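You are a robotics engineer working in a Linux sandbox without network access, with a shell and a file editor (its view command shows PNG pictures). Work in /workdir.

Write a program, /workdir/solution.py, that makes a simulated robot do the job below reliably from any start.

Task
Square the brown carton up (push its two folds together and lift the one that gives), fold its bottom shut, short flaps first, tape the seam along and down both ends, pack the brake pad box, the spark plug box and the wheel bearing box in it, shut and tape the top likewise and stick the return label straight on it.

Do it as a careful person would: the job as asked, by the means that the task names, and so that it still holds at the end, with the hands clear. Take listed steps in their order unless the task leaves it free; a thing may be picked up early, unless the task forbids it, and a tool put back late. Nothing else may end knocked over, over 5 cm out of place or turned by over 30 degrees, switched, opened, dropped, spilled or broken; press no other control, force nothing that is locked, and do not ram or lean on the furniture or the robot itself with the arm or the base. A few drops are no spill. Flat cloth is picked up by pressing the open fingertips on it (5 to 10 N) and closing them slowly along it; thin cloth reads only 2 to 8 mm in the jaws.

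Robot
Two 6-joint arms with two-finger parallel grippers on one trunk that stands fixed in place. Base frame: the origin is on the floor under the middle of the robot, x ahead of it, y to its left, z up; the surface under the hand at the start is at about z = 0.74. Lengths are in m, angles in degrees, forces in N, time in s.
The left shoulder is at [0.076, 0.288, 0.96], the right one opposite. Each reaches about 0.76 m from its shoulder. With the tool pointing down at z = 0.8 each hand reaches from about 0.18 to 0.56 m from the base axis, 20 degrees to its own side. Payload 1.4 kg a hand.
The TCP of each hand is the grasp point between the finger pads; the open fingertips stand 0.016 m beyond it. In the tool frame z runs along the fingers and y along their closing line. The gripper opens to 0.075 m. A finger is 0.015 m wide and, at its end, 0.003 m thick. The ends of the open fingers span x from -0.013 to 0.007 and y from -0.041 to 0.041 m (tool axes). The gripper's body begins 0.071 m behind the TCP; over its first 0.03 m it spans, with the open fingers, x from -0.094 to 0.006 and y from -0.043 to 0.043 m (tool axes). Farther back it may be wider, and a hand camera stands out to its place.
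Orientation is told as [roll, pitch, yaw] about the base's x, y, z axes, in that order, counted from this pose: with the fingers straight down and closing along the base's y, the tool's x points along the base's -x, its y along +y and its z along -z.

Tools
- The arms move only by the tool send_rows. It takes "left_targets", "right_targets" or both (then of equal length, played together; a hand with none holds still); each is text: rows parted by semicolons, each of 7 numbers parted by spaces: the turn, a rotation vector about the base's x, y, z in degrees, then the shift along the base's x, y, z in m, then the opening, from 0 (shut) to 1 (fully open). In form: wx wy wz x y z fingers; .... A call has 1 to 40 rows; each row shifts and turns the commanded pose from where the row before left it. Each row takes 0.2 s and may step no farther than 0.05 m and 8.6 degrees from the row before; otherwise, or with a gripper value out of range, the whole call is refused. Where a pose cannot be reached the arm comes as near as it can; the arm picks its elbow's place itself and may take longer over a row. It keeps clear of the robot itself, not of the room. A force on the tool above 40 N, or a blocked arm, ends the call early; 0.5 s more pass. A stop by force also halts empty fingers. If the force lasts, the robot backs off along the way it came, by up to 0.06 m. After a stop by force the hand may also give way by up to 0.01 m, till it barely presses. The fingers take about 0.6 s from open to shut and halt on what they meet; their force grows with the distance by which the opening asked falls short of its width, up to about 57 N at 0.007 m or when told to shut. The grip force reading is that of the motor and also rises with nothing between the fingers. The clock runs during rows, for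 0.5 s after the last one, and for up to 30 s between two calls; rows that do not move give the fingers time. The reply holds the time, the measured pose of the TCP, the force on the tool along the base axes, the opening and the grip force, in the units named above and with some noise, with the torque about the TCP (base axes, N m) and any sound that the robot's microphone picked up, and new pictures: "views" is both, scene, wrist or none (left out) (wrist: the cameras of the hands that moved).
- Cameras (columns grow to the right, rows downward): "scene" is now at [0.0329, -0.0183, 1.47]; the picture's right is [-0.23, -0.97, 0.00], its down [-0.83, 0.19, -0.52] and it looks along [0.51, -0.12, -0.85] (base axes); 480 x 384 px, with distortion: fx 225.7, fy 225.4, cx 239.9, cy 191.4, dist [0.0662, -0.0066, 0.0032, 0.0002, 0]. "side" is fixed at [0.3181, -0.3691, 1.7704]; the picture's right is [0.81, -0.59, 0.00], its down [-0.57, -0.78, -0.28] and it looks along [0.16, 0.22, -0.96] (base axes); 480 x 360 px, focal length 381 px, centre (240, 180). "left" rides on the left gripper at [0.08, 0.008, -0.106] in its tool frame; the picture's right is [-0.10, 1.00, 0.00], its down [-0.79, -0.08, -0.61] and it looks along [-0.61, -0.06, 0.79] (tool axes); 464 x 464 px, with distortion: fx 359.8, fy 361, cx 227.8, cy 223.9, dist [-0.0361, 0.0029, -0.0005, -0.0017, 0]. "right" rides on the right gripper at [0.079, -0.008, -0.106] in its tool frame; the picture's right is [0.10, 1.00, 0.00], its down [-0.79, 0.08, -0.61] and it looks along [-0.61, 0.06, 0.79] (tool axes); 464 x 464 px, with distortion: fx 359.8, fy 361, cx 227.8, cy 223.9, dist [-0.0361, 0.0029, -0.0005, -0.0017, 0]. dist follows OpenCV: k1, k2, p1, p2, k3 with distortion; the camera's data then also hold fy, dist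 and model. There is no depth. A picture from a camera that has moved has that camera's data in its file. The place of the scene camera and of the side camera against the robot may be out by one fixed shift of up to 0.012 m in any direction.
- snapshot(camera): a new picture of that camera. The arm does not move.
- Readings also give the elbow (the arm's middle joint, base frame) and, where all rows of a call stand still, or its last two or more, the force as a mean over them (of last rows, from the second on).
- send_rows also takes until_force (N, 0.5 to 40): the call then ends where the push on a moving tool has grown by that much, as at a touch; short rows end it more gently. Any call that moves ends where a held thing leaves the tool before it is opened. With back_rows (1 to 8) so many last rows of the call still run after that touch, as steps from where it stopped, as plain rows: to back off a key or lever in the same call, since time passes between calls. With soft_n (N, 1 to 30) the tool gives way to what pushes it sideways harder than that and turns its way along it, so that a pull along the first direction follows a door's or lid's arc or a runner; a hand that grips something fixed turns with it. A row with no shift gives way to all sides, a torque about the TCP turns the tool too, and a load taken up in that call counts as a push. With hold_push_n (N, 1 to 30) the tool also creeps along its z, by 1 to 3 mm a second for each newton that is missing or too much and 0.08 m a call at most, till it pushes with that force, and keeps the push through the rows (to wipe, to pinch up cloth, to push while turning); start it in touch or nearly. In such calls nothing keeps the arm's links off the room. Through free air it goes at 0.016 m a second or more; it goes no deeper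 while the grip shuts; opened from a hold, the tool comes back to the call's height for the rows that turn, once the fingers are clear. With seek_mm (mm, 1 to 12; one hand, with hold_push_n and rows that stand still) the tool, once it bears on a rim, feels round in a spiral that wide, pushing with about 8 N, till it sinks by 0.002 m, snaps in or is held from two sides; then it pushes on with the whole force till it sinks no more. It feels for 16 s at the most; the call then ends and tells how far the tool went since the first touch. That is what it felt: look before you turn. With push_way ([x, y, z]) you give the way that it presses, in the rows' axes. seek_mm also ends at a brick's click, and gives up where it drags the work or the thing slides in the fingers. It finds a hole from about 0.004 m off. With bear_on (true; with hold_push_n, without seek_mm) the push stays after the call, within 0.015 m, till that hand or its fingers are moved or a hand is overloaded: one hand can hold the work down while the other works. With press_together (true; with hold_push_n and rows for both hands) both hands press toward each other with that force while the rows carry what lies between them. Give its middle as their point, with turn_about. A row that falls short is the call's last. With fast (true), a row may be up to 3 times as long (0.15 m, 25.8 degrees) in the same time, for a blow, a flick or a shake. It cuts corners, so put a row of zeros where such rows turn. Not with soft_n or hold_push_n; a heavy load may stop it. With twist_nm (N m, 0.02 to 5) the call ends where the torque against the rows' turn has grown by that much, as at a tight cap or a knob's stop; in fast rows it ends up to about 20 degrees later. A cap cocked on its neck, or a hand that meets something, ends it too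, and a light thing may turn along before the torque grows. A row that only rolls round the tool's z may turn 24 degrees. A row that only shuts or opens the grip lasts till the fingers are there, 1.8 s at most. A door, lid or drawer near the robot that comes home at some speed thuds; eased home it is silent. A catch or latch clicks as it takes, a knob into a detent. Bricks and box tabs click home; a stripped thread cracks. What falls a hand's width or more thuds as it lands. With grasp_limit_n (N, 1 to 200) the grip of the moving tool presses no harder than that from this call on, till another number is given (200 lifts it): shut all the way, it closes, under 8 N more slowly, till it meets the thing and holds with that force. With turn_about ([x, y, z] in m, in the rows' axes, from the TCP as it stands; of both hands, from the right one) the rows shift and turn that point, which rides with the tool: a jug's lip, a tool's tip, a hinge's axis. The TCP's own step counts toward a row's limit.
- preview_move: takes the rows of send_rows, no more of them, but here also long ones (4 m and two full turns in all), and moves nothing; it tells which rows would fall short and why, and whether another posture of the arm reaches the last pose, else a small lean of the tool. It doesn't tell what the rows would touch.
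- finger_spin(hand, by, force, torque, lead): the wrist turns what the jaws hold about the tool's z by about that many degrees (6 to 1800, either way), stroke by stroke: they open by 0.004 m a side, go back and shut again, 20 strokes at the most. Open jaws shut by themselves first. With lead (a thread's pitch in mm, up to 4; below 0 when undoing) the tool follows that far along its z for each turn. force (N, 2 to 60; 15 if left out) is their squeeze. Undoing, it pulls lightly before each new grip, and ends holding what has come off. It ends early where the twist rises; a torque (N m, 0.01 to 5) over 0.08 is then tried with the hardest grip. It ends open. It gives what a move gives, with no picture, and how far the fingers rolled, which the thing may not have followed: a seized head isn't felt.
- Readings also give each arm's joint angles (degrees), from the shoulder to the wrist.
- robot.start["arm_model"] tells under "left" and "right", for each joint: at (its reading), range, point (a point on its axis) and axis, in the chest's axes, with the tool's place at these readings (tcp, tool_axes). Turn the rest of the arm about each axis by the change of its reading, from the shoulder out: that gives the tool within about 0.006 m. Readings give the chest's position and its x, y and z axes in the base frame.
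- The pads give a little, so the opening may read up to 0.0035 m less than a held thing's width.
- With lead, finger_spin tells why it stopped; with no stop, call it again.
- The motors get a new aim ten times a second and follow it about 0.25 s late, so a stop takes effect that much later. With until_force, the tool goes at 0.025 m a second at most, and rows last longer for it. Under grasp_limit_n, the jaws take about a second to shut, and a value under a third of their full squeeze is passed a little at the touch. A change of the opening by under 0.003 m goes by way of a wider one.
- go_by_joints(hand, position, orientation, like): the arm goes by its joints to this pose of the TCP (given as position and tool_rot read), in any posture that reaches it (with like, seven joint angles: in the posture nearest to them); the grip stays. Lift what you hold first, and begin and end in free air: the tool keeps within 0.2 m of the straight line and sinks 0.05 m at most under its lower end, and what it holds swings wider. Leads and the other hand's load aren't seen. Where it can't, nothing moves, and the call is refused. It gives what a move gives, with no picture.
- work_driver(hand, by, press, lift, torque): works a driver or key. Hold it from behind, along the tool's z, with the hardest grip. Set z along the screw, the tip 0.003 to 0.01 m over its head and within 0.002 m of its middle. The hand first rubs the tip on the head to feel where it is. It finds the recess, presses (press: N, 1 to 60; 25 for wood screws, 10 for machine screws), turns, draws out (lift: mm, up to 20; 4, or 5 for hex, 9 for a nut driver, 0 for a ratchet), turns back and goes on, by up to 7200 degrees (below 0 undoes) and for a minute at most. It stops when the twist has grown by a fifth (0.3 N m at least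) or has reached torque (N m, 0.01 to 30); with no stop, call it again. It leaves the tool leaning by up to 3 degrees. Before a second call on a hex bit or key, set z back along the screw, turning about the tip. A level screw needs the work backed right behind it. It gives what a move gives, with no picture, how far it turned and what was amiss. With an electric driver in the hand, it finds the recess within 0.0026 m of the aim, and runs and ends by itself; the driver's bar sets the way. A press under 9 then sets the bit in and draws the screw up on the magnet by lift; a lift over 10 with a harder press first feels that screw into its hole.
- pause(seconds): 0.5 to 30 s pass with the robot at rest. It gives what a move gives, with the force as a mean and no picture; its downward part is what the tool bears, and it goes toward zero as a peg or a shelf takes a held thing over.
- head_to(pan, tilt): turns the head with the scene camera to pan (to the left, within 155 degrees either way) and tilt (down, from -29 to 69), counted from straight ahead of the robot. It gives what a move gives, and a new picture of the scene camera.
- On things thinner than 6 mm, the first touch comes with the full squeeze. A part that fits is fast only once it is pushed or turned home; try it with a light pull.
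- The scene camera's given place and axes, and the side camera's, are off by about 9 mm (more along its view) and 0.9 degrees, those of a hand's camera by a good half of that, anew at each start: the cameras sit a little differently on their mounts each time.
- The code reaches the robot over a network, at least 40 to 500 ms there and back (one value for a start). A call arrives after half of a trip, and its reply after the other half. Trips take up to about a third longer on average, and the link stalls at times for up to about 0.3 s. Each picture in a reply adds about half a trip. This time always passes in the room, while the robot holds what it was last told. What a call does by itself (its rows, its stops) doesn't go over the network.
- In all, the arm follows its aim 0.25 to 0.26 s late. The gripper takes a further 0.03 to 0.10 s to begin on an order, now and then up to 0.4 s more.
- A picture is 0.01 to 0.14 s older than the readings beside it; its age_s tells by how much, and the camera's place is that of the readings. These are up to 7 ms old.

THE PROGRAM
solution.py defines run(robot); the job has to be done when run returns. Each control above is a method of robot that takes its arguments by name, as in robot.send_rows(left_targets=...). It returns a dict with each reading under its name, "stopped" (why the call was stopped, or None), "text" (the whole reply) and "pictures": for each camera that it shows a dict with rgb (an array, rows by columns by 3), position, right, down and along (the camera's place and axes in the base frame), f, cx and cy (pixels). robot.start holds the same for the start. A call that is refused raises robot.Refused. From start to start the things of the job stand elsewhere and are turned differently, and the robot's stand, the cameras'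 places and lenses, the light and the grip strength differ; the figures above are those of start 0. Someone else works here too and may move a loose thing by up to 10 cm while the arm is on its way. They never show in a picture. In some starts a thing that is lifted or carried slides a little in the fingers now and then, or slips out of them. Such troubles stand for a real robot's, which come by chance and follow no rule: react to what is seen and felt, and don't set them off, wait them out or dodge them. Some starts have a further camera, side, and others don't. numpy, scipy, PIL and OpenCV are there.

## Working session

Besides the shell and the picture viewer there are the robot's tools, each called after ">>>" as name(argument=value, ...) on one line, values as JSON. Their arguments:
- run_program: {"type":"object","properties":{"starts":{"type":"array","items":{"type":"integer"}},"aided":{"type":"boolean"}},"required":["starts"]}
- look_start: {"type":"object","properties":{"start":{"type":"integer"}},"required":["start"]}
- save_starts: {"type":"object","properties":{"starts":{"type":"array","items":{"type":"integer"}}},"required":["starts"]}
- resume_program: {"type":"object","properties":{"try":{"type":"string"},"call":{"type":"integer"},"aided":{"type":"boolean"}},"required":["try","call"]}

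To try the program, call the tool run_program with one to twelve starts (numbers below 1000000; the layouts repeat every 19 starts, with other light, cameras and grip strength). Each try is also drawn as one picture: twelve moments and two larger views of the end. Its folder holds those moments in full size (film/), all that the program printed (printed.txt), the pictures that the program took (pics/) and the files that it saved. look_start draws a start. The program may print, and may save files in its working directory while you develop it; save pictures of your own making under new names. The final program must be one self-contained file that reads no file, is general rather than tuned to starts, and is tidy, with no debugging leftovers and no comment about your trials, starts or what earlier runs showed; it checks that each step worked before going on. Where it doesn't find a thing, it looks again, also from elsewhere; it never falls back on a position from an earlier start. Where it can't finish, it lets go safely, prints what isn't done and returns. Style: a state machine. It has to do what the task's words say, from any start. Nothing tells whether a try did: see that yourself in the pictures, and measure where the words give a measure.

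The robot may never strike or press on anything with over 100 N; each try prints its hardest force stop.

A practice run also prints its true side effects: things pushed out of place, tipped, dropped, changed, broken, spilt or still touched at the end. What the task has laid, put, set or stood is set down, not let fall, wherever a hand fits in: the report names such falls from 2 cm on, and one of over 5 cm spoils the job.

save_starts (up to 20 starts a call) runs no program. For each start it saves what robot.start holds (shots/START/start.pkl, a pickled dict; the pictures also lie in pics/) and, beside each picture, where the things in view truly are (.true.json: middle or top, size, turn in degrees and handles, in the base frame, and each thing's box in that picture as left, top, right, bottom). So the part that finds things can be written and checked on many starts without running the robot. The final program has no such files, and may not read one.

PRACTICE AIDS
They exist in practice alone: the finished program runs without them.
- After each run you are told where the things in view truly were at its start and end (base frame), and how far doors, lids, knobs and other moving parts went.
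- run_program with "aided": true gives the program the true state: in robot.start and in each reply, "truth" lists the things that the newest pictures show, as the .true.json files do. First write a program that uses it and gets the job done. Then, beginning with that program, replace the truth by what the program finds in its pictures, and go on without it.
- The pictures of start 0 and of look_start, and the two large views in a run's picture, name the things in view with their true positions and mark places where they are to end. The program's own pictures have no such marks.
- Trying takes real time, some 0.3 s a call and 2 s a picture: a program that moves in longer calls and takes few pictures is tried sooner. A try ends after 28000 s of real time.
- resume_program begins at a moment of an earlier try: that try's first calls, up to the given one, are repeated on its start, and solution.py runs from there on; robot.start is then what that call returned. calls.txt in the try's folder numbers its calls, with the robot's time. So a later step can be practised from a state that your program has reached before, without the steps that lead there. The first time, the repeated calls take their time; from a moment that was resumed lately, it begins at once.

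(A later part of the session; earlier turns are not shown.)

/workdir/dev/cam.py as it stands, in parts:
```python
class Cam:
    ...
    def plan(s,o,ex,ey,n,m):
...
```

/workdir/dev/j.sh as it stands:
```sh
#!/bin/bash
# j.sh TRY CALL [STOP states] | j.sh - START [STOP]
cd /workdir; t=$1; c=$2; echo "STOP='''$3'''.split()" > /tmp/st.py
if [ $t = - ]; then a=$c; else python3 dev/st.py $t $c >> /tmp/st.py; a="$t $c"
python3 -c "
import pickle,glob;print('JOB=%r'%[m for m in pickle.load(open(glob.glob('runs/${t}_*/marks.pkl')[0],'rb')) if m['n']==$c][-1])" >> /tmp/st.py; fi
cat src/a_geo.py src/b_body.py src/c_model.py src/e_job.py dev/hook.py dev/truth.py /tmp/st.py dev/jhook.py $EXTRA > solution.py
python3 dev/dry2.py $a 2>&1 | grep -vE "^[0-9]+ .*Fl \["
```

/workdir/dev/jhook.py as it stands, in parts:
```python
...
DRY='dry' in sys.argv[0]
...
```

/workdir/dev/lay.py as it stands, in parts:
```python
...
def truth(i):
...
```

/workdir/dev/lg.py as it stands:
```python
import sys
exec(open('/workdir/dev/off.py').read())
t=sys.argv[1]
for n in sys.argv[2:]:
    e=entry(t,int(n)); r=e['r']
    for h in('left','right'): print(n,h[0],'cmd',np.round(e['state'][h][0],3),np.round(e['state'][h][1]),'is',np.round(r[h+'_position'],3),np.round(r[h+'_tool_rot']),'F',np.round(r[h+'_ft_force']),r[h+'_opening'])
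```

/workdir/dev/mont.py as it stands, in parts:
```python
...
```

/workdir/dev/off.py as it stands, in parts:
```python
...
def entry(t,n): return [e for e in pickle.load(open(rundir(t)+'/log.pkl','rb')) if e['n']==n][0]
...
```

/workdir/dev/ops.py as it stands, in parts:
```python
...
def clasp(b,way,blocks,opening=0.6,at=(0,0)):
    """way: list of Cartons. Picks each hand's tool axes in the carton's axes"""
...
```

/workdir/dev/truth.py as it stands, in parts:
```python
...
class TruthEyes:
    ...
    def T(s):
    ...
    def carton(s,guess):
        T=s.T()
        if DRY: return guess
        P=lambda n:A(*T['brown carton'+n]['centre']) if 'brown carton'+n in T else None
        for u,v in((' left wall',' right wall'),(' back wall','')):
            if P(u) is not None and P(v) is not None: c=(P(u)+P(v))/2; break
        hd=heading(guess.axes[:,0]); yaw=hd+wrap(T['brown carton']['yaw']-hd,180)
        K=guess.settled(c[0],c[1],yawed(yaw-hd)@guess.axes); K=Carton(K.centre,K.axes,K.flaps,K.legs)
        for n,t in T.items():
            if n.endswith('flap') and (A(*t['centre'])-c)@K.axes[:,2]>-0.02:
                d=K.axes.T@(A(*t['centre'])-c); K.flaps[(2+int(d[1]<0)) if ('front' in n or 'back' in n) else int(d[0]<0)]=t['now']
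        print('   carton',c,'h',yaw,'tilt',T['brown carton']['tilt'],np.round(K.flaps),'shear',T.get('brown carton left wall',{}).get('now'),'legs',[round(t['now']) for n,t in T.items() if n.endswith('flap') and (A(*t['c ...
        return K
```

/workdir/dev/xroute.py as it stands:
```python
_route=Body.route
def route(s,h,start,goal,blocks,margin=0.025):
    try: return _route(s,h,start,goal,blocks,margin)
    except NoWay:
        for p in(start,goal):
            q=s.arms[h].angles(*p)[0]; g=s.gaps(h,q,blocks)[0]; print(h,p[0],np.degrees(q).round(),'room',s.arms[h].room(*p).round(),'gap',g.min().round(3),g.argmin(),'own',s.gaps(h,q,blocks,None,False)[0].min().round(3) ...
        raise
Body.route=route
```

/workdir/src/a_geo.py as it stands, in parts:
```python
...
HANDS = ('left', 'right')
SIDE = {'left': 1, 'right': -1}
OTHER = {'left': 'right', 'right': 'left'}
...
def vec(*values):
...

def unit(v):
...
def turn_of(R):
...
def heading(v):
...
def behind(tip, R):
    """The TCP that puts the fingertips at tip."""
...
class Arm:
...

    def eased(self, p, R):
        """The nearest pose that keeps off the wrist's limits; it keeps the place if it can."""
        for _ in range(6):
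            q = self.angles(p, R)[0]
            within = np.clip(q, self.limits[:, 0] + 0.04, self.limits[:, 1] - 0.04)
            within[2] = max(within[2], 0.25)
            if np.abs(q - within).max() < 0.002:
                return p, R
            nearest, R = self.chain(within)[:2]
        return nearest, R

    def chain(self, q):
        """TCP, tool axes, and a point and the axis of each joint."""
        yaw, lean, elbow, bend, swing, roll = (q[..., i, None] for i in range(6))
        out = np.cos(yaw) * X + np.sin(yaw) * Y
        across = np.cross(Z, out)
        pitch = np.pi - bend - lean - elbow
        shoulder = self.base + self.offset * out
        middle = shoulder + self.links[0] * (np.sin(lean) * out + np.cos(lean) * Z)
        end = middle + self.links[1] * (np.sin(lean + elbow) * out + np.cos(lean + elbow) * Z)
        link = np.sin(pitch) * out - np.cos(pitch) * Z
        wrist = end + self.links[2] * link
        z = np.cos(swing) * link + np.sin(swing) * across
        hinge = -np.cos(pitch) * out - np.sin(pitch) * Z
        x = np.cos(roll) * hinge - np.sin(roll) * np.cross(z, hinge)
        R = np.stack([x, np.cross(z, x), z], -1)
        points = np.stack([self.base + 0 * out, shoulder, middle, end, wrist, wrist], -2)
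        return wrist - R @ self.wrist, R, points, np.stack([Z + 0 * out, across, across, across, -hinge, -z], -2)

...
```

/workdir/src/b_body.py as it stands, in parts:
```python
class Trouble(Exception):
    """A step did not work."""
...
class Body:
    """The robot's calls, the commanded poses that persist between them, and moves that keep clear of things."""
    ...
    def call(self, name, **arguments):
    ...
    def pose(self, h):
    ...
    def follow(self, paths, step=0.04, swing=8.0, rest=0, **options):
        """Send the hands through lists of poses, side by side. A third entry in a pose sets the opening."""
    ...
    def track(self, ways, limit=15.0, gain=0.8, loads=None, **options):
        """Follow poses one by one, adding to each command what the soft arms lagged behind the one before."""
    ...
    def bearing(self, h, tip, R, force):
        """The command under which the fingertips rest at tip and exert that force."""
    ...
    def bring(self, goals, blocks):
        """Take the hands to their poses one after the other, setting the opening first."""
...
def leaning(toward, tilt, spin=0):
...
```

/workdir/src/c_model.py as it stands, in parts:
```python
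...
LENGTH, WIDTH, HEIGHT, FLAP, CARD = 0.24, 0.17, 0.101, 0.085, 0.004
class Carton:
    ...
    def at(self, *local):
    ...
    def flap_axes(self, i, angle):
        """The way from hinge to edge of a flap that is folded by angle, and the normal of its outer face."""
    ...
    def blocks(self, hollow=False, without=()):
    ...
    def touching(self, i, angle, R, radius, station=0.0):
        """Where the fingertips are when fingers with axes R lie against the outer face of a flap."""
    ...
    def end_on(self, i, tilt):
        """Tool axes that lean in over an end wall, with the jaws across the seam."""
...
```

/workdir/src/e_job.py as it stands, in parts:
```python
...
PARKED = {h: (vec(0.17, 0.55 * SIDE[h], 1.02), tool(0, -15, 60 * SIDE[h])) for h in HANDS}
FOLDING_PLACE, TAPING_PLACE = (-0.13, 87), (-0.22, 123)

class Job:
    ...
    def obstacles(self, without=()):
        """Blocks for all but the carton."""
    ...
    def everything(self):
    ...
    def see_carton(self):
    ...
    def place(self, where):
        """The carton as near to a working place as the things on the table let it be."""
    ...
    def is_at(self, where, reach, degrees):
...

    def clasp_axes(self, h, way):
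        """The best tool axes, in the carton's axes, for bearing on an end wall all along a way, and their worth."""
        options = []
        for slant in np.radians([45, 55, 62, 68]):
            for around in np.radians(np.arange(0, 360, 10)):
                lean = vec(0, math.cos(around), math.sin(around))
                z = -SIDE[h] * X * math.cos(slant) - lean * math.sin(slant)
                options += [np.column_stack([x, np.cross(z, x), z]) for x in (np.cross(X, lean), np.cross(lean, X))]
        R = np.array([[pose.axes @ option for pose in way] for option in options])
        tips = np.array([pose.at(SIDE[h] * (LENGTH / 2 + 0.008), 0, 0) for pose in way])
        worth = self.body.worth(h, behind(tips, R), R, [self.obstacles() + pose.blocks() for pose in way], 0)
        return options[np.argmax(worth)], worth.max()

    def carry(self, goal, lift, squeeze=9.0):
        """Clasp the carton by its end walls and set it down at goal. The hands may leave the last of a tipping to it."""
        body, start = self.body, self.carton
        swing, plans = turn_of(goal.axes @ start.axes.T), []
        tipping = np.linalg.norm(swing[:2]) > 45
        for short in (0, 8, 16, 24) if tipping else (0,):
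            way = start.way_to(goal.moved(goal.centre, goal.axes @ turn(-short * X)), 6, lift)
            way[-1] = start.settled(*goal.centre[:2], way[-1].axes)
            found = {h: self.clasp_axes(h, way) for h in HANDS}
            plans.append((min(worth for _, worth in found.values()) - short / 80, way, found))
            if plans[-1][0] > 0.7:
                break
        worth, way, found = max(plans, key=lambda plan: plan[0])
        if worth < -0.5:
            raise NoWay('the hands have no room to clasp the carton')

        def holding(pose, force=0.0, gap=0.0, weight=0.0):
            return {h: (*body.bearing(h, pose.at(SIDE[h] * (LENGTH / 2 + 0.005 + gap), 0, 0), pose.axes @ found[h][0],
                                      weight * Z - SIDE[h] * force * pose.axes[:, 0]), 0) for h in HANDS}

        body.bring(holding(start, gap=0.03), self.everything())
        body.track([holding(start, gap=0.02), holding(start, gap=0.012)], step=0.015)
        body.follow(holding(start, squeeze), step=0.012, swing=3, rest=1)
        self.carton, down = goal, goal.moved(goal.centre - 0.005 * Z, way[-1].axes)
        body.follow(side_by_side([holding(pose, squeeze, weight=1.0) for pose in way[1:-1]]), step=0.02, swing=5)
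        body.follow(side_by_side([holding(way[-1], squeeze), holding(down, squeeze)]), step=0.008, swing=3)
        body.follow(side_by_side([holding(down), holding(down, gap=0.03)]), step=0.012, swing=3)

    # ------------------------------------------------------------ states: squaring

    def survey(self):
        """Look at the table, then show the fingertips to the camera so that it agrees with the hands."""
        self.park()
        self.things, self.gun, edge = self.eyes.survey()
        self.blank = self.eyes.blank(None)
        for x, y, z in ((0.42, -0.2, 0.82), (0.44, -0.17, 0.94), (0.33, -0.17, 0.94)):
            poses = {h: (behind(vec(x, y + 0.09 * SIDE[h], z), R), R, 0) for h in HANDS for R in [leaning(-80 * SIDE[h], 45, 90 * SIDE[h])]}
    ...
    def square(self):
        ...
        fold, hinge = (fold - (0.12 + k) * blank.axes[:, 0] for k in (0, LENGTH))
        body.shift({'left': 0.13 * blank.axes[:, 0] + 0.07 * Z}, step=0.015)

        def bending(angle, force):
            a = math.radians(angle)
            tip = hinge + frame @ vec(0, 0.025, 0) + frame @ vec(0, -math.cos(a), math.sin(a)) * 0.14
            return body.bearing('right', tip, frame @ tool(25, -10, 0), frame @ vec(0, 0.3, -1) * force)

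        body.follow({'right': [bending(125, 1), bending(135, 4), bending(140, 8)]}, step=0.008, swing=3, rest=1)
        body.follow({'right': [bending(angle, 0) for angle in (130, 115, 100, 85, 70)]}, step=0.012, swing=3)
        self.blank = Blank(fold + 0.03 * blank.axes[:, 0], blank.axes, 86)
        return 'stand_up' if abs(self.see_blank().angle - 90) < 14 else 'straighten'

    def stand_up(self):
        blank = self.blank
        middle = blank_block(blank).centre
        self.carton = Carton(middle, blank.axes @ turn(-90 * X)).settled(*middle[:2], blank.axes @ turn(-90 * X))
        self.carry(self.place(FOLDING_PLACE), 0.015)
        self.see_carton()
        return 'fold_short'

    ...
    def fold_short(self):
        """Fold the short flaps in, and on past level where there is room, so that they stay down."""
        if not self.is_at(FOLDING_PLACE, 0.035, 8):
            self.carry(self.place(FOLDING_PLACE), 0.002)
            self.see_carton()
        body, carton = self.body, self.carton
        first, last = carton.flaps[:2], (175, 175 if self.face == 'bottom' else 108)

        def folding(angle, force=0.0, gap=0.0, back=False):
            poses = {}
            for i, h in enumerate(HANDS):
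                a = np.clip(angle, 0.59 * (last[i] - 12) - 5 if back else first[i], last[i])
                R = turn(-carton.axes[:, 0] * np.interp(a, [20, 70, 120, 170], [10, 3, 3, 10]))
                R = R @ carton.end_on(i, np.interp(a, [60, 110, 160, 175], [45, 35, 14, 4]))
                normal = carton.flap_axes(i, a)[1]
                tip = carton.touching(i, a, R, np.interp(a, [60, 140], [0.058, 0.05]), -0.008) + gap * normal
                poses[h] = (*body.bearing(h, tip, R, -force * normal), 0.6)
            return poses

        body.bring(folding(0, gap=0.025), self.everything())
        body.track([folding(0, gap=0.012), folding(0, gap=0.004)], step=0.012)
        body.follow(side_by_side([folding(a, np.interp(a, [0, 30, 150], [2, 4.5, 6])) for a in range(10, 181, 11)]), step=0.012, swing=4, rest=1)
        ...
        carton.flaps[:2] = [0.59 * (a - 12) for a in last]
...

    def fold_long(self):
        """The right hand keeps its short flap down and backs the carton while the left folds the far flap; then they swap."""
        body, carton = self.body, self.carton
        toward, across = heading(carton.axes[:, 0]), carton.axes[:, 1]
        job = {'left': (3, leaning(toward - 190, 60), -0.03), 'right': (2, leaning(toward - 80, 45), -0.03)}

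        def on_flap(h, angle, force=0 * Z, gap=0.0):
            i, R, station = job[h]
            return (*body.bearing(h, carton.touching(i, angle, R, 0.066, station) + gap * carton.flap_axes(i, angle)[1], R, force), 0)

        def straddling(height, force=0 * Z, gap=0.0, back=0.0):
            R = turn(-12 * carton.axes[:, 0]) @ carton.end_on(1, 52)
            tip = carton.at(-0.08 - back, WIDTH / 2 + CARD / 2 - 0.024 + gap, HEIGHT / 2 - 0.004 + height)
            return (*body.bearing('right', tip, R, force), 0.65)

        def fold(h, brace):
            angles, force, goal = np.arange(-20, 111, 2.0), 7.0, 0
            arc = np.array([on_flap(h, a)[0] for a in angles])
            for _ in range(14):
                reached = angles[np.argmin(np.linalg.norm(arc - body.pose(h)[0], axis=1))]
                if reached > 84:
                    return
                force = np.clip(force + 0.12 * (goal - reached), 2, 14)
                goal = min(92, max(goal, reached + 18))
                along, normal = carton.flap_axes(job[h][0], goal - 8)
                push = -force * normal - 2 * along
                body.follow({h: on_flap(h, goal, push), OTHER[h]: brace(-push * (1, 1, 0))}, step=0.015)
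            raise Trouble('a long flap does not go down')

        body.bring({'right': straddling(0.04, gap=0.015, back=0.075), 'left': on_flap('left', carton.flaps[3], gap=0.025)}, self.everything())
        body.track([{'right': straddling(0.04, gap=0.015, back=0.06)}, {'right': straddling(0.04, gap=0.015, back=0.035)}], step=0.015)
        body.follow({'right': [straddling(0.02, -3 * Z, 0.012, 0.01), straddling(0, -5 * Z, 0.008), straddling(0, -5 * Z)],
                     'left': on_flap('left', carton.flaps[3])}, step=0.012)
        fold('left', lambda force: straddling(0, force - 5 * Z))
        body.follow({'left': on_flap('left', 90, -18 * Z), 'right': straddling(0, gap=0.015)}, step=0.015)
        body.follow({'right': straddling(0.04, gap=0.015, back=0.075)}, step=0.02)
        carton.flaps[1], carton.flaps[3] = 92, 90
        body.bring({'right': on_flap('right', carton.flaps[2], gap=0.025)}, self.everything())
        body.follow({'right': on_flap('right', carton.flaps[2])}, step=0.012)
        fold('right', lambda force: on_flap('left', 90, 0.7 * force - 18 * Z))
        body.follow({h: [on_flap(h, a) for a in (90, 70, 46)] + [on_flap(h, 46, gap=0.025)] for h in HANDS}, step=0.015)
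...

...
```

```bash
cd /workdir && python - <<'E'
s=open('src/e_job.py').read()
old=s[s.index("    def fold_long(self):"):]
new='''    def fold_long(self):
        """The left hand folds the near flap while the right backs the carton and keeps its short flap down; then they swap."""
        if not self.is_at(LONG_FLAP_PLACE, 0.03, 8):
            return self.shift_carton(LONG_FLAP_PLACE, 'fold_long')
        body, carton = self.body, self.carton
        toward, along, across = heading(carton.axes[:, 0]), *carton.axes.T[:2]
        job = {'left': (2, leaning(toward - 110, 45)), 'right': (3, leaning(toward + 10, 48, -20))}

        def on_flap(h, angle, force=0 * Z, gap=0.0):
            i, R = job[h]
            return (*body.bearing(h, carton.touching(i, angle, R, 0.066, -0.02) + gap * carton.flap_axes(i, angle)[1], R, force), 0)

        def straddling(height, force=0 * Z, gap=0.0, back=0.0):
            tip = carton.at(-0.085 - back, 0.03 - (WIDTH + CARD) / 2 - gap, HEIGHT / 2 - 0.004 + height)
            return (*body.bearing('right', tip, carton.end_on(1, 57), force), 0.8)

        def fold(h, brace, skew):
            angles, force, goal = np.arange(-20, 111, 2.0), 7.0, 0
            arc = np.array([on_flap(h, a)[0] for a in angles])
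            for _ in range(14):
                reached = angles[np.argmin(np.linalg.norm(arc - body.pose(h)[0], axis=1))]
                if reached > 84:
                    return
                force = np.clip(force + 0.12 * (goal - reached), 2, 14)
                goal = min(92, max(goal, reached + 18))
                radial, normal = carton.flap_axes(job[h][0], goal - 8)
                push = -force * normal - 2 * radial
                push += skew * (push @ across) * along
                body.follow({h: on_flap(h, goal, push), OTHER[h]: brace(-push * (1, 1, 0))}, step=0.015)
            raise Trouble('a long flap does not go down')

        body.bring({'right': straddling(0.04, gap=0.026, back=0.07), 'left': on_flap('left', carton.flaps[2], gap=0.025)}, self.everything())
        body.track([{'right': straddling(0.04, gap=0.026, back=back)} for back in (0.055, 0.03)], step=0.015)
        body.follow({'right': [straddling(0.025, -2 * Z, 0.02, 0.005), straddling(0, -5 * Z, 0.012), straddling(0, -5 * Z)],
                     'left': on_flap('left', carton.flaps[2])}, step=0.012)
        fold('left', lambda force: straddling(0, force - 5 * Z), 0.4)
        body.follow({'left': on_flap('left', 90, -18 * Z), 'right': straddling(0, gap=0.02)}, step=0.015)
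        body.follow({'right': straddling(0.04, gap=0.026, back=0.075)}, step=0.02)
        carton.flaps[:3] = 92, 92, 90
        body.bring({'right': on_flap('right', carton.flaps[3], gap=0.025)}, self.everything())
        body.follow({'right': on_flap('right', carton.flaps[3])}, step=0.012)
        fold('right', lambda force: on_flap('left', 90, 0.7 * force - 18 * Z), 0)
        body.follow({h: [on_flap(h, a) for a in (90, 70, 46)] + [on_flap(h, 46, gap=0.025)] for h in HANDS}, step=0.015)
        carton.flaps[2:] = 48, 48
        return 'take_gun' if min(self.see_carton().flaps[2:]) > 35 else 'fold_short'

    def take_gun(self):
        if not self.is_at(TAPING_PLACE, 0.025, 5):
            return self.shift_carton(TAPING_PLACE, 'take_gun')
        return 'tape'
'''
s=s.replace(old,new)
s=s.replace('''        if not self.is_at(FOLDING_PLACE, 0.035, 8):
            self.carry(self.place(FOLDING_PLACE), 0.002)
            self.see_carton()
''','''        if not self.is_at(SHORT_FLAP_PLACE, 0.03, 8):
            return self.shift_carton(SHORT_FLAP_PLACE, 'fold_short')
''').replace("self.place(FOLDING_PLACE)","self.place(SHORT_FLAP_PLACE)").replace("FOLDING_PLACE, TAPING_PLACE = (-0.13, 87), (-0.22, 123)","SHORT_FLAP_PLACE, LONG_FLAP_PLACE, TAPING_PLACE = (-0.13, 84), (-0.18, 64), (-0.22, 123)")
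s=s.replace('''    # ------------------------------------------------------------ states: squaring''','''    def shift_carton(self, where, state):
        self.carry(self.place(where), 0.002)
        self.see_carton()
        return state

    # ------------------------------------------------------------ states: squaring''')
s=s.replace("        worth, way, found = max(plans, key=lambda plan: plan[0])\n","        worth, way, found = max(plans, key=lambda plan: plan[0])\n        print('   clasp', round(worth, 2))  # DEV\n")
open('src/e_job.py','w').write(s)
s=open('src/a_geo.py').read()
old=s[s.index("    def eased("):s.index("    def chain(")]
new='''    def eased(self, p, R):
        """The nearest pose that keeps off the limits of the wrist and of the reach; it keeps the place if it can."""
        for _ in range(8):
            q, spare = self.angles(p, R)
            within = np.clip(q, self.limits[:, 0] + 0.04, self.limits[:, 1] - 0.04)
            if spare < 0.004:
                points = self.chain(q)[2]
                p = p + (0.0045 - spare) * unit(points[1] - points[3])
            elif np.abs(q - within).max() > 0.002:
                R = self.chain(within)[1]
            else:
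                break
        return self.chain(within)[:2] if spare >= 0.004 else (p, R)

'''
s=s.replace(old,new); open('src/a_geo.py','w').write(s)
E
EXTRA=dev/xroute.py dev/j.sh 042 19 "tape"| tail -18 | cut -c1-300
```

```text
## 19 square
## 33 stand_up
   clasp 0.8
## 44 fold_short
## 53 fold_long
   clasp 1.0
## 64 fold_long
## 83 take_gun
   clasp 1.0
## 94 take_gun
## 94 tape
```

>>> resume_program(try="042_start14", call=19, aided=true)

```text
start 14: the program crashed; ended at 111 s after 25 calls; force stops 0; side effects: none; picture: runs/043_start14/film.png
truly, at the start (base frame, m): brown carton middle [0.46, -0.06, 0.742], turned -90.0 degrees; brake pad box middle [0.321, 0.267, 0.757], turned -93.0 degrees; brown carton inside top [0.415, -0.06, 0.828], turned -90.0 degrees; spark plug box middle [0.365, 0.119, 0.753], turned -65.0 degrees; wheel bearing box middle [0.545, 0.323, 0.752], turned 61.0 degrees; return label middle [0.585, 0.19, 0.815], turned -90.0 degrees; brown carton front bottom flap middle [0.366, -0.06, 0.742], turned to 0.0 degrees (shut 90.0, open 0.0); brown carton left bottom flap middle [0.37, -0.025, 0.749], turned to 0.0 degrees (shut 90.0, open 0.0); brown carton back bottom flap middle [0.366, -0.23, 0.752], turned to 0.0 degrees (shut 90.0, open 0.0); brown carton left wall middle [0.46, -0.025, 0.749], turned to 2.0 degrees (shut 90.0, open 0.0); brown carton back wall middle [0.46, -0.23, 0.752], turned to 178.0 degrees (shut 90.0, open 0.0); brown carton left top flap middle [0.55, -0.025, 0.749], turned to 0.0 degrees (shut 90.0, open 0.0); brown carton front top flap middle [0.554, -0.06, 0.742], turned to 0.0 degrees (shut 90.0, open 0.0); label feeder middle [0.611, 0.19, 0.777], turned -90.0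 degrees; brown carton back top flap middle [0.554, -0.23, 0.752], turned to 0.0 degrees (shut 90.0, open 0.0)
truly, at the end (base frame, m): brown carton middle [0.473, -0.072, 0.742], turned -86.0 degrees; brake pad box middle [0.321, 0.267, 0.757], turned -93.0 degrees; brown carton inside top [0.429, -0.075, 0.828], turned -86.0 degrees; spark plug box middle [0.365, 0.123, 0.753], turned -66.0 degrees; wheel bearing box middle [0.545, 0.323, 0.752], turned 61.0 degrees; return label middle [0.585, 0.19, 0.815], turned -90.0 degrees; red tape gun middle [0.484, -0.481, 0.769], turned 10.0 degrees; brown carton right bottom flap middle [0.394, -0.231, 0.822], turned to 1.4 degrees (shut 90.0, open 0.0)
truly, parts that move: brown carton front bottom flap turns from 90 (shut) to 0 (open) degrees: 0 at the start, 0 to 1.1 on the way, 0.7 at the end; brown carton left bottom flap turns from 90 (shut) to 0 (open) degrees: 0 at the start, 0 to 0.1 on the way, 0.1 at the end; brown carton back bottom flap turns from 90 (shut) to 0 (open) degrees: 0 at the start, 0 to 0.1 on the way, 0.1 at the end; brown carton left wall turns from 90 (shut) to 0 (open) degrees: 2 at the start, 2 to 135 on the way, 67.1 at the end; brown carton back wall turns from 90 (shut) to 0 (open) degrees: 178 at the start, 45 to 178 on the way, 112.9 at the end; brown carton left top flap turns from 90 (shut) to 0 (open) degrees: 0 at the start, 0 to 0.1 on the way, 0.1 at the end; brown carton front top flap turns from 90 (shut) to 0 (open) degrees: 0 at the start, 0 to 2.2 on the way, 1.1 at the end; brown carton back top flap turns from 90 (shut) to 0 (open) degrees: 0 at the start, 0 to 0.1 on the way, 0.1 at the end
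## 19 square
   blank [ 0.4591 -0.025   0.74  ] -91.0 79.6 tilt 0
## 33 stand_up
   clasp 0.8
Traceback (most recent call last):
  File "solution.py", line 945, in run
    state=getattr(job,state)()
  File "solution.py", line 754, in stand_up
    self.see_carton()
    ~~~~~~~~~~~~~~~^^
  File "solution.py", line 579, in see_carton
    self.carton = self.eyes.carton(self.carton)
                  ~~~~~~~~~~~~~~~~^^^^^^^^^^^^^
  File "solution.py", line 912, in carton
    K=guess.settled(c[0],c[1],yawed(yaw-hd)@guess.axes); K=Carton(K.centre,K.axes,K.flaps,K.legs)
                    ^
UnboundLocalError: cannot access local variable 'c' where it is not associated with a value
```

```bash
cd /workdir && R=runs/043_start14; ls $R/film; cat $R/calls.txt | tail -14 | tr '\n' ';'; python dev/lg.py 043 36 37 38 39 40 41;  python dev/mont.py 4 0.9 $(ls $R/film/* | tail -8)
```

```text
00_0s.png
01_13s.png
02_19s.png
03_31s.png
04_46s.png
05_54s.png
06_70s.png
07_79s.png
08_87s.png
09_100s.png
10_108s.png
11_111s.png
31 78.6 s send_rows;32 81.4 s send_rows;33 81.6 s snapshot;34 86.8 s send_rows;35 90.5 s send_rows;36 91.4 s send_rows;37 92.7 s send_rows;38 94.5 s send_rows;39 99.8 s send_rows;40 101.7 s send_rows;41 103.6 s send_rows;42 107.7 s send_rows;43 110.6 s send_rows;44 110.8 s snapshot;36 l cmd [ 0.45  -0.004  0.833] [-45. -60.  -1.] is [ 0.448 -0.001  0.835] [-45. -60.  -2.] F [-0.  1.  2.] 0.0
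36 r cmd [ 0.443 -0.316  0.831] [ 45. -70.  -1.] is [ 0.445 -0.32   0.835] [ 45. -71.  -1.] F [-0. -0.  1.] 0.0
37 l cmd [ 0.45  -0.014  0.831] [-45. -60.  -0.] is [ 0.447 -0.01   0.831] [-44. -60.  -2.] F [-1.  1.  1.] 0.0
37 r cmd [ 0.442 -0.306  0.828] [ 45. -70.  -1.] is [ 0.445 -0.31   0.833] [ 45. -71.  -0.] F [ 0. -1.  1.] 0.0
38 l cmd [ 0.433 -0.058  0.856] [-55. -62.   1.] is [ 0.439 -0.032  0.84 ] [-47. -60.  -2.] F [-2.  8. -0.] 0.0
38 r cmd [ 0.424 -0.264  0.832] [ 58. -67.  -6.] is [ 0.438 -0.292  0.83 ] [ 48. -69.  -2.] F [-1. -8. -1.] 0.0
39 l cmd [ 0.435 -0.024  0.94 ] [-51.  14.  -9.] is [ 0.436 -0.025  0.946] [-50.  12.  -9.] F [-2.  1. -1.] 0.0
39 r cmd [ 0.415 -0.238  0.939] [51.  6. -5.] is [ 0.415 -0.242  0.939] [51.  4. -6.] F [-3.  0. -0.] 0.0
40 l cmd [ 0.436 -0.023  0.897] [-50.  14.  -9.] is [ 0.434 -0.024  0.91 ] [-50.  14.  -9.] F [-1.  2.  1.] 0.0
40 r cmd [ 0.415 -0.239  0.896] [51.  6. -5.] is [ 0.417 -0.244  0.903] [50.  4. -6.] F [ 1. -0.  1.] 0.0
41 l cmd [0.45  0.035 0.883] [-45.  14.  -6.] is [0.452 0.029 0.89 ] [-46.  13.  -6.] F [ 1. -0.  0.] 0.0
41 r cmd [ 0.413 -0.295  0.884] [45.  4. -6.] is [ 0.415 -0.292  0.888] [45.  3. -7.] F [-2.  1. -0.] 0.0
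(2304, 720)
```

View /workdir/v/a.png

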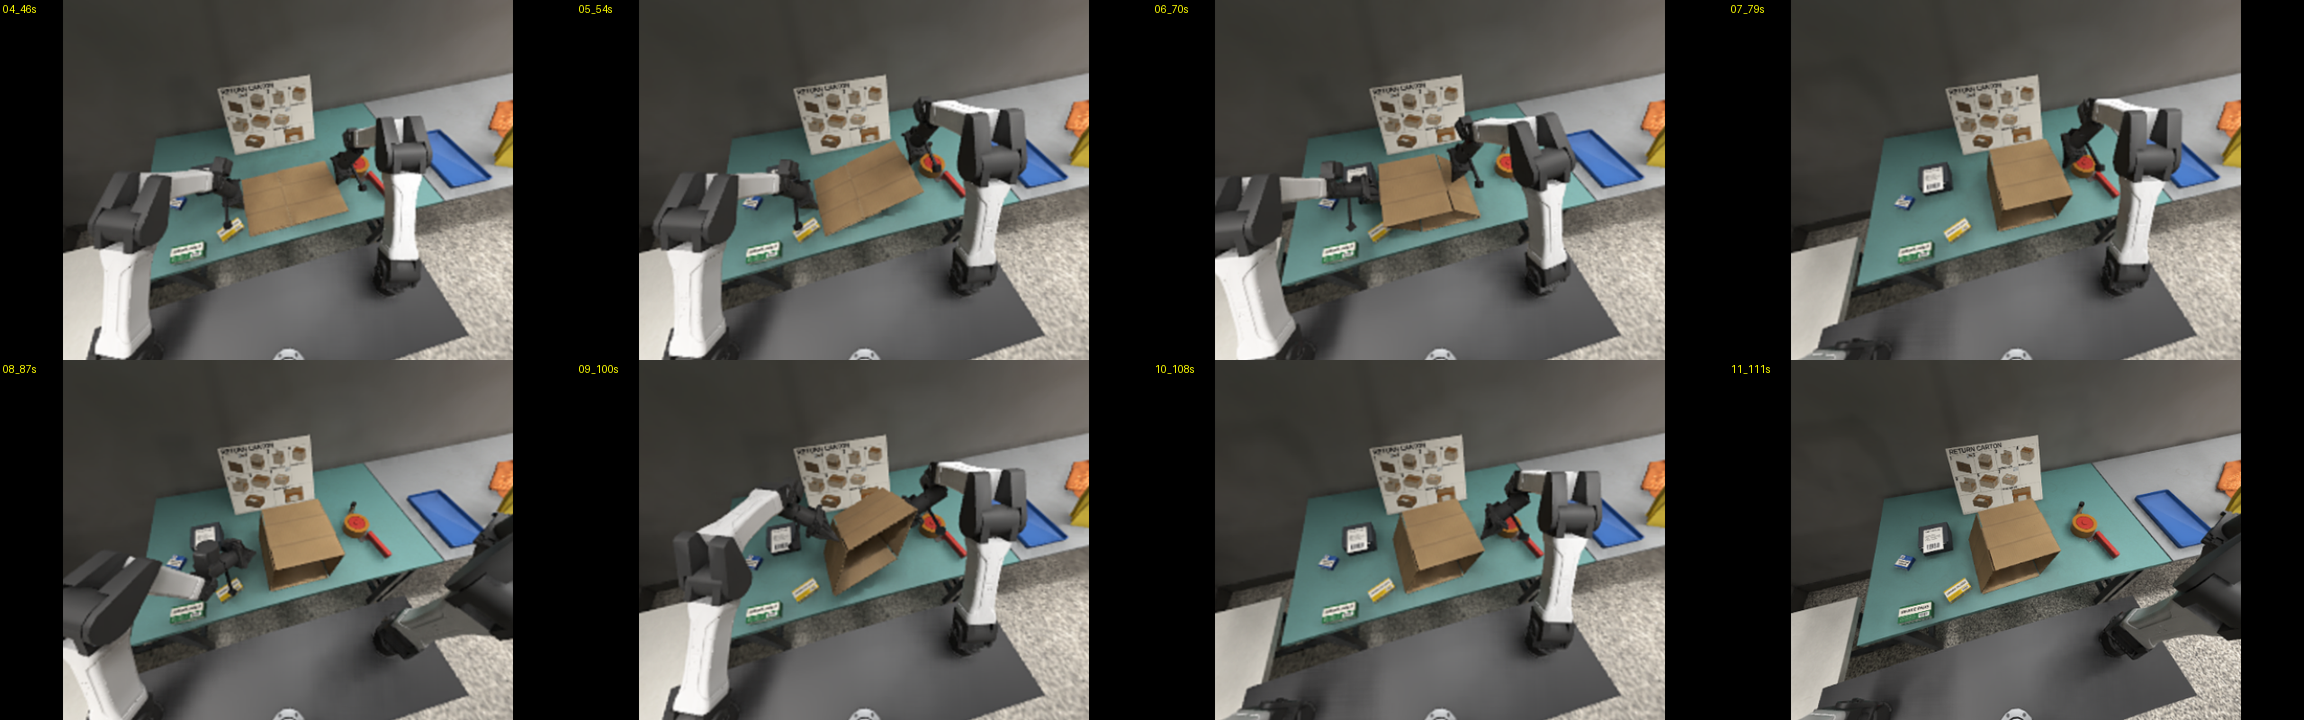

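```bash
cd /workdir
python - <<'E'
exec(open('/workdir/dev/off.py').read())
for t in(42,43): print([(x['name'][13:],x.get('centre'),x.get('now')) for x in entry(t,33)['r']['truth'] if 'carton' in x['name']])
s=open('src/e_job.py').read()
old=s[s.index("    def clasp_axes("):s.index("    def carry(")]
new='''    def clasp_axes(self, h, way):
        """The best tool axes, in the carton's axes, for two fingertips on an end wall all along a way, and their worth."""
        options, liking = [], []
        for slant in np.radians([25, 33, 41, 50]):
            for around in np.radians(np.arange(0, 360, 10)):
                lean = vec(0, math.cos(around), math.sin(around))
                z = -SIDE[h] * X * math.cos(slant) - lean * math.sin(slant)
                options += [np.column_stack([np.cross(y, z), y, z]) for y in (np.cross(X, lean), np.cross(lean, X))]
                liking += [0.3 * abs(lean[2])] * 2
        R = np.array([[pose.axes @ option for pose in way] for option in options])
        tips = np.array([pose.at(SIDE[h] * (LENGTH / 2 + 0.008), 0, 0) for pose in way])
        worth = self.body.worth(h, behind(tips, R), R, [self.obstacles() + pose.blocks() for pose in way], CLASP, margin=0.01)
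        best = np.argmax(np.minimum(worth, 0.8) + liking)
        return options[best], worth[best]

'''
s=s.replace(old,new).replace("weight * Z - SIDE[h] * force * pose.axes[:, 0]), 0) for h in HANDS}","weight * Z - SIDE[h] * force * pose.axes[:, 0]), CLASP) for h in HANDS}").replace("SHORT_FLAP_PLACE, LONG_FLAP_PLACE, TAP","CLASP = 0.65\nSHORT_FLAP_PLACE, LONG_FLAP_PLACE, TAP")
s=s.replace("print('   clasp', round(worth, 2))","print('   clasp', round(worth, 2), [found[h][0][:, 2].round(2) for h in HANDS], turn_of(way[-1].axes @ goal.axes.T).round())")
s=s.replace("bending(140, 8)]}, step=0.008, swing=3, rest=1)","bending(140, 8)]}, step=0.008, swing=3, rest=8)")
open('src/e_job.py','w').write(s)
s=open('dev/truth.py').read()
s=s.replace("        hd=heading(guess.axes[:,0]);","""        else: raise Trouble('truth: no walls')
        hd=heading(guess.axes[:,0]);""")
open('dev/truth.py','w').write(s)
E
EXTRA=dev/xroute.py dev/j.sh 042 19 "tape"| tail -18 | cut -c1-300
```

```text
[('', [0.46, -0.144, 0.742], None), ('inside', None, None), ('right bottom flap', [0.371, -0.282, 0.827], -0.1), ('back bottom flap', [0.366, -0.176, 0.912], 0.1)]
[('', [0.457, -0.145, 0.742], None), ('inside', None, None), ('right bottom flap', [0.366, -0.281, 0.827], -0.1), ('back bottom flap', [0.363, -0.174, 0.913], 0.1)]
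## 19 square
## 33 stand_up
   clasp 0.55 [array([-0.91,  0.21, -0.37]), array([ 0.64,  0.13, -0.75])] [0. 0. 0.]
## 44 fold_short
## 53 fold_long
   clasp 1.0 [array([-0.91, -0.07, -0.42]), array([ 0.91, -0.  , -0.42])] [0. 0. 0.]
## 64 fold_long
## 83 take_gun
   clasp -5.62 [array([-0.91, -0.07, -0.42]), array([ 0.64, -0.66, -0.38])] [0. 0. 0.]
TROUBLE 83 the hands have no room to clasp the carton [] [836, 648, 633]
```

```bash
cd /workdir && python - <<'E'
s=open('src/e_job.py').read()
old=s[s.index("    def clasp_axes("):s.index("    def carry(")]
new='''    def clasp(self, h, way):
        """The best way for a hand to bear on its end wall all along a way: its worth, tool axes in the carton's, and opening.

        Two fingertips across the wall keep the carton from turning and shearing; shut fingers reach farther round.
        """
        tips, found = np.array([pose.at(SIDE[h] * (LENGTH / 2 + 0.008), 0, 0) for pose in way]), []
        for opening, slants in ((0.65, (25, 33, 41, 50)), (0, (45, 55, 62, 68))):
            options, liking = [], []
            for slant in np.radians(slants):
                for around in np.radians(np.arange(0, 360, 10)):
                    lean = vec(0, math.cos(around), math.sin(around))
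                    z = -SIDE[h] * X * math.cos(slant) - lean * math.sin(slant)
                    for flat in (np.cross(X, lean), np.cross(lean, X)):
                        options.append(np.column_stack([np.cross(flat, z), flat, z] if opening else [flat, np.cross(z, flat), z]))
                        liking.append(0.3 + 0.3 * abs(lean[2]) if opening else 0)
            R = np.array([[pose.axes @ option for pose in way] for option in options])
            worth = self.body.worth(h, behind(tips, R), R, [self.obstacles() + pose.blocks() for pose in way], opening, margin=0.01)
            worth = np.minimum(worth, 0.8) + liking
            found.append((worth.max(), options[np.argmax(worth)], opening))
        return max(found, key=lambda option: option[0])

'''
s=s.replace(old,new).replace("CLASP = 0.65\n","").replace("]), CLASP) for h in HANDS}","]), found[h][2]) for h in HANDS}").replace("pose.axes @ found[h][0],","pose.axes @ found[h][1],").replace("self.clasp_axes(h, way)","self.clasp(h, way)")
s=s.replace("plans.append((min(worth for _, worth in found.values()) - short / 80, way, found))\n            if plans[-1][0] > 0.7:","plans.append((min(option[0] for option in found.values()) - short / 60, way, found))\n            if plans[-1][0] > 1:")
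s=s.replace("[found[h][0][:, 2].round(2) for h in HANDS]","[(found[h][1][:, 2].round(2), found[h][2]) for h in HANDS]")
open('src/e_job.py','w').write(s)
E
EXTRA=dev/xroute.py dev/j.sh 042 19 "tape"| tail -18 | cut -c1-300
```

```text
## 19 square
## 33 stand_up
   clasp 1.15 [(array([-0.91,  0.21, -0.37]), 0.65), (array([ 0.64,  0.13, -0.75]), 0.65)] [0. 0. 0.]
## 44 fold_short
## 53 fold_long
   clasp 1.4 [(array([-0.91, -0.07, -0.42]), 0.65), (array([ 0.91, -0.  , -0.42]), 0.65)] [0. 0. 0.]
## 64 fold_long
## 83 take_gun
   clasp 0.8 [(array([-0.91, -0.07, -0.42]), 0.65), (array([ 0.57, -0.63, -0.53]), 0)] [0. 0. 0.]
## 94 take_gun
## 94 tape
```

>>> resume_program(try="042_start14", call=19, aided=true)

```text
start 14: the program ran to its end; ended at 116 s after 25 calls; force stops 0; side effects: none; picture: runs/044_start14/film.png
truly, at the start (base frame, m): brown carton middle [0.46, -0.06, 0.742], turned -90.0 degrees; brake pad box middle [0.321, 0.267, 0.757], turned -93.0 degrees; brown carton inside top [0.415, -0.06, 0.828], turned -90.0 degrees; spark plug box middle [0.365, 0.119, 0.753], turned -65.0 degrees; wheel bearing box middle [0.545, 0.323, 0.752], turned 61.0 degrees; return label middle [0.585, 0.19, 0.815], turned -90.0 degrees; brown carton front bottom flap middle [0.366, -0.06, 0.742], turned to 0.0 degrees (shut 90.0, open 0.0); brown carton left bottom flap middle [0.37, -0.025, 0.749], turned to 0.0 degrees (shut 90.0, open 0.0); brown carton back bottom flap middle [0.366, -0.23, 0.752], turned to 0.0 degrees (shut 90.0, open 0.0); brown carton left wall middle [0.46, -0.025, 0.749], turned to 2.0 degrees (shut 90.0, open 0.0); brown carton back wall middle [0.46, -0.23, 0.752], turned to 178.0 degrees (shut 90.0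, open 0.0); brown carton left top flap middle [0.55, -0.025, 0.749], turned to 0.0 degrees (shut 90.0, open 0.0); brown carton front top flap middle [0.554, -0.06, 0.742], turned to 0.0 degrees (shut 90.0, open 0.0); label feeder middle [0.611, 0.19, 0.777], turned -90.0 degrees; brown carton back top flap middle [0.554, -0.23, 0.752], turned to 0.0 degrees (shut 90.0, open 0.0)
truly, at the end (base frame, m): brown carton middle [0.376, -0.13, 0.876], turned -64.0 degrees; brake pad box middle [0.321, 0.267, 0.757], turned -93.0 degrees; brown carton inside top [0.454, -0.092, 0.921], turned -64.0 degrees; spark plug box middle [0.365, 0.12, 0.753], turned -66.0 degrees; wheel bearing box middle [0.545, 0.323, 0.752], turned 61.0 degrees; return label middle [0.585, 0.19, 0.815], turned -90.0 degrees; red tape gun middle [0.484, -0.481, 0.769], turned 10.0 degrees; yellow filter element middle [0.02, 0.875, 0.769], turned 0.0 degrees
truly, parts that move: brown carton front bottom flap turns from 90 (shut) to 0 (open) degrees: 0 at the start, 0 to 1.2 on the way, 0.8 at the end; brown carton left bottom flap turns from 90 (shut) to 0 (open) degrees: 0 at the start, 0 to 1.5 on the way, 1.4 at the end; brown carton back bottom flap turns from 90 (shut) to 0 (open) degrees: 0 at the start, 0 to 0.1 on the way, 0.1 at the end; brown carton left wall turns from 90 (shut) to 0 (open) degrees: 2 at the start, 2 to 135 on the way, 62.6 at the end; brown carton back wall turns from 90 (shut) to 0 (open) degrees: 178 at the start, 45 to 178 on the way, 117.4 at the end; brown carton left top flap turns from 90 (shut) to 0 (open) degrees: 0 at the start, 0 to 0 on the way, 0 at the end; brown carton front top flap turns from 90 (shut) to 0 (open) degrees: 0 at the start, -2.2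 to 0.8 on the way, -1 at the end; brown carton back top flap turns from 90 (shut) to 0 (open) degrees: 0 at the start, 0 to 1.6 on the way, 1.5 at the end
## 19 square
   blank [ 0.459 -0.029  0.74 ] -90.0 84.3 tilt 0
## 33 stand_up
   clasp 1.28 [(array([-0.91,  0.21, -0.37]), 0.65), (array([ 0.64,  0.13, -0.75]), 0.65)] [0. 0. 0.]
TROUBLE 44 truth: no walls [] [762, 579, 919]
```

```bash
cd /workdir && R=runs/044_start14; python dev/lg.py 044 37 38 39 40 41; ls $R/film | tr '\n' ' '; python dev/mont.py 4 1.2 crop=130,60,380,260 $(ls $R/film/* | tail -4)
```

```text
37 l cmd [ 0.455 -0.008  0.828] [  76.  -26. -151.] is [ 0.451 -0.005  0.828] [  76.  -27. -152.] F [-1. -0.  1.] 0.0485
37 r cmd [ 0.445 -0.302  0.825] [ 82.   7. -51.] is [ 0.446 -0.305  0.83 ] [ 82.   6. -50.] F [-0. -1.  1.] 0.049
38 l cmd [ 0.434 -0.048  0.848] [  80.  -26. -161.] is [ 0.44  -0.026  0.832] [  77.  -27. -155.] F [-2.  6.  0.] 0.0483
38 r cmd [ 0.43  -0.266  0.829] [ 83.   9. -43.] is [ 0.444 -0.292  0.83 ] [ 82.   7. -49.] F [ 1. -8. -0.] 0.049
39 l cmd [ 0.437 -0.019  0.916] [-59. -56. -48.] is [ 0.437 -0.018  0.917] [-57. -56. -50.] F [-4.  1. -0.] 0.0484
39 r cmd [ 0.417 -0.241  0.919] [ -15.   44. -105.] is [ 0.425 -0.245  0.937] [ -10.   47. -102.] F [-2. -2.  4.] 0.049
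40 l cmd [ 0.437 -0.018  0.891] [-58. -56. -48.] is [ 0.438 -0.018  0.906] [-58. -57. -49.] F [-0. -0.  1.] 0.0484
40 r cmd [ 0.416 -0.242  0.895] [ -15.   44. -105.] is [ 0.427 -0.242  0.934] [ -11.   50. -104.] F [-2. -2. 10.] 0.0485
41 l cmd [0.451 0.038 0.878] [-54. -52. -49.] is [0.449 0.036 0.887] [-55. -52. -47.] F [-4.  0.  0.] 0.0484
41 r cmd [ 0.415 -0.295  0.885] [ -13.   39. -104.] is [ 0.418 -0.29   0.889] [ -12.   40. -104.] F [-2.  2.  1.] 0.0489
00_30s.png 01_31s.png 02_46s.png 03_54s.png 04_63s.png 05_71s.png 06_83s.png 07_91s.png 08_96s.png 09_105s.png 10_116s.png 11_116s.png (1200, 240)
```

View /workdir/v/a.png

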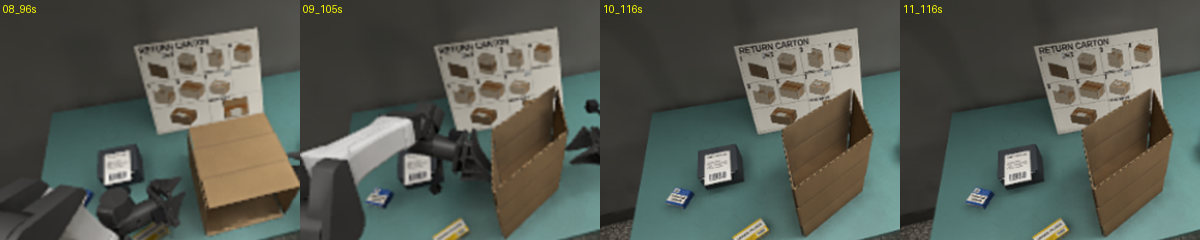

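```bash
cd /workdir && cat dev/cart.py | cut -c1-220; cat > dev/xstep.py <<'E'
_follow=Body.follow
def follow(s,paths,**k):
    fr=sys._getframe(1).f_code.co_name
    if fr in STEP and not DRY:
        P={h:[p] if isinstance(p,tuple) else p for h,p in paths.items()}
        for i in range(max(map(len,P.values()))):
            _follow(s,{h:p[min(i,len(p)-1)] for h,p in P.items()},**k)
            for c in CAMS.split(): s.call('snapshot',camera=c)
            T=s.truth(); c=T.get('brown carton',{})
            print(s.n,*['%s %s F %s'%(h[0],s.tip(h).round(3),s.force(h).round()) for h in P],c.get('centre'),c.get('yaw'),c.get('tilt'),' '.join('%s %.0f'%(''.join(w[0] for w in n.split()[2:]),t['now']) for n,t in T.items() if 'now' in t and abs(t['now'])>2.5))
    else: _follow(s,paths,**k)
Body.follow=follow
E
echo "STEP=['carry']; CAMS='side'" > /tmp/e.py; EXTRA="dev/xstep.py /tmp/e.py" dev/j.sh 044 33 "fold_short"| tail -8 | cut -c1-300
```

```text
def cframe(b):
    """centre, d (left->right), from truth"""
    T=b.truth(); g=lambda n:A(*T[n]['centre']) if n in T else None
    return {n.replace('brown carton ',''):(t['centre'],t.get('now',t.get('tilt'))) for n,t in T.items() if 'carton' in n and 'inside' not in n}
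def sides(b,c,yaw,pit,F,gap=0,rho=14,off=0.02,up=0,W=0):
    Q=rv([0,0,yaw]); o={}
    for h,s in(('left',1),('right',-1)):
        R=Q@rpy2R([-s*rho,-pit,0]); P=Q@rpy2R([0,-pit,0])
        at=c+Q@Y*s*(0.12+gap)-up*P[:,0]
        p=tip(at+off*P[:,2]+Q@Y*s*0.003,R)
        o[h]=loaded(b,h,p,R,-s*F*Q@Y+W*Z,at=at)
    return o
def seq(L): return {h:[w[h] for w in L] for h in L[0]}
def rep(b,tag=''):
    T=b.truth(); c=T.get('brown carton',{}); i=T.get('brown carton inside',{})
    print(b.n,tag,'Fl',b.F('left').round(),'Fr',b.F('right').round(),c.get('centre'),c.get('yaw'),c.get('tilt'),'|',' '.join('%s %.0f'%(''.join(w[0] for w in n.split()[2:]),t['now']) for n,t in T.items() if 'now' in t an
    for n,t in T.items():
        if ('tape' in n or 'strip' in n) and 'gun' not in n: print(t)
## 33 stand_up
   clasp 1.28 [(array([-0.91,  0.21, -0.37]), 0.65), (array([ 0.64,  0.13, -0.75]), 0.65)] [0. 0. 0.]
## 44 fold_short
```

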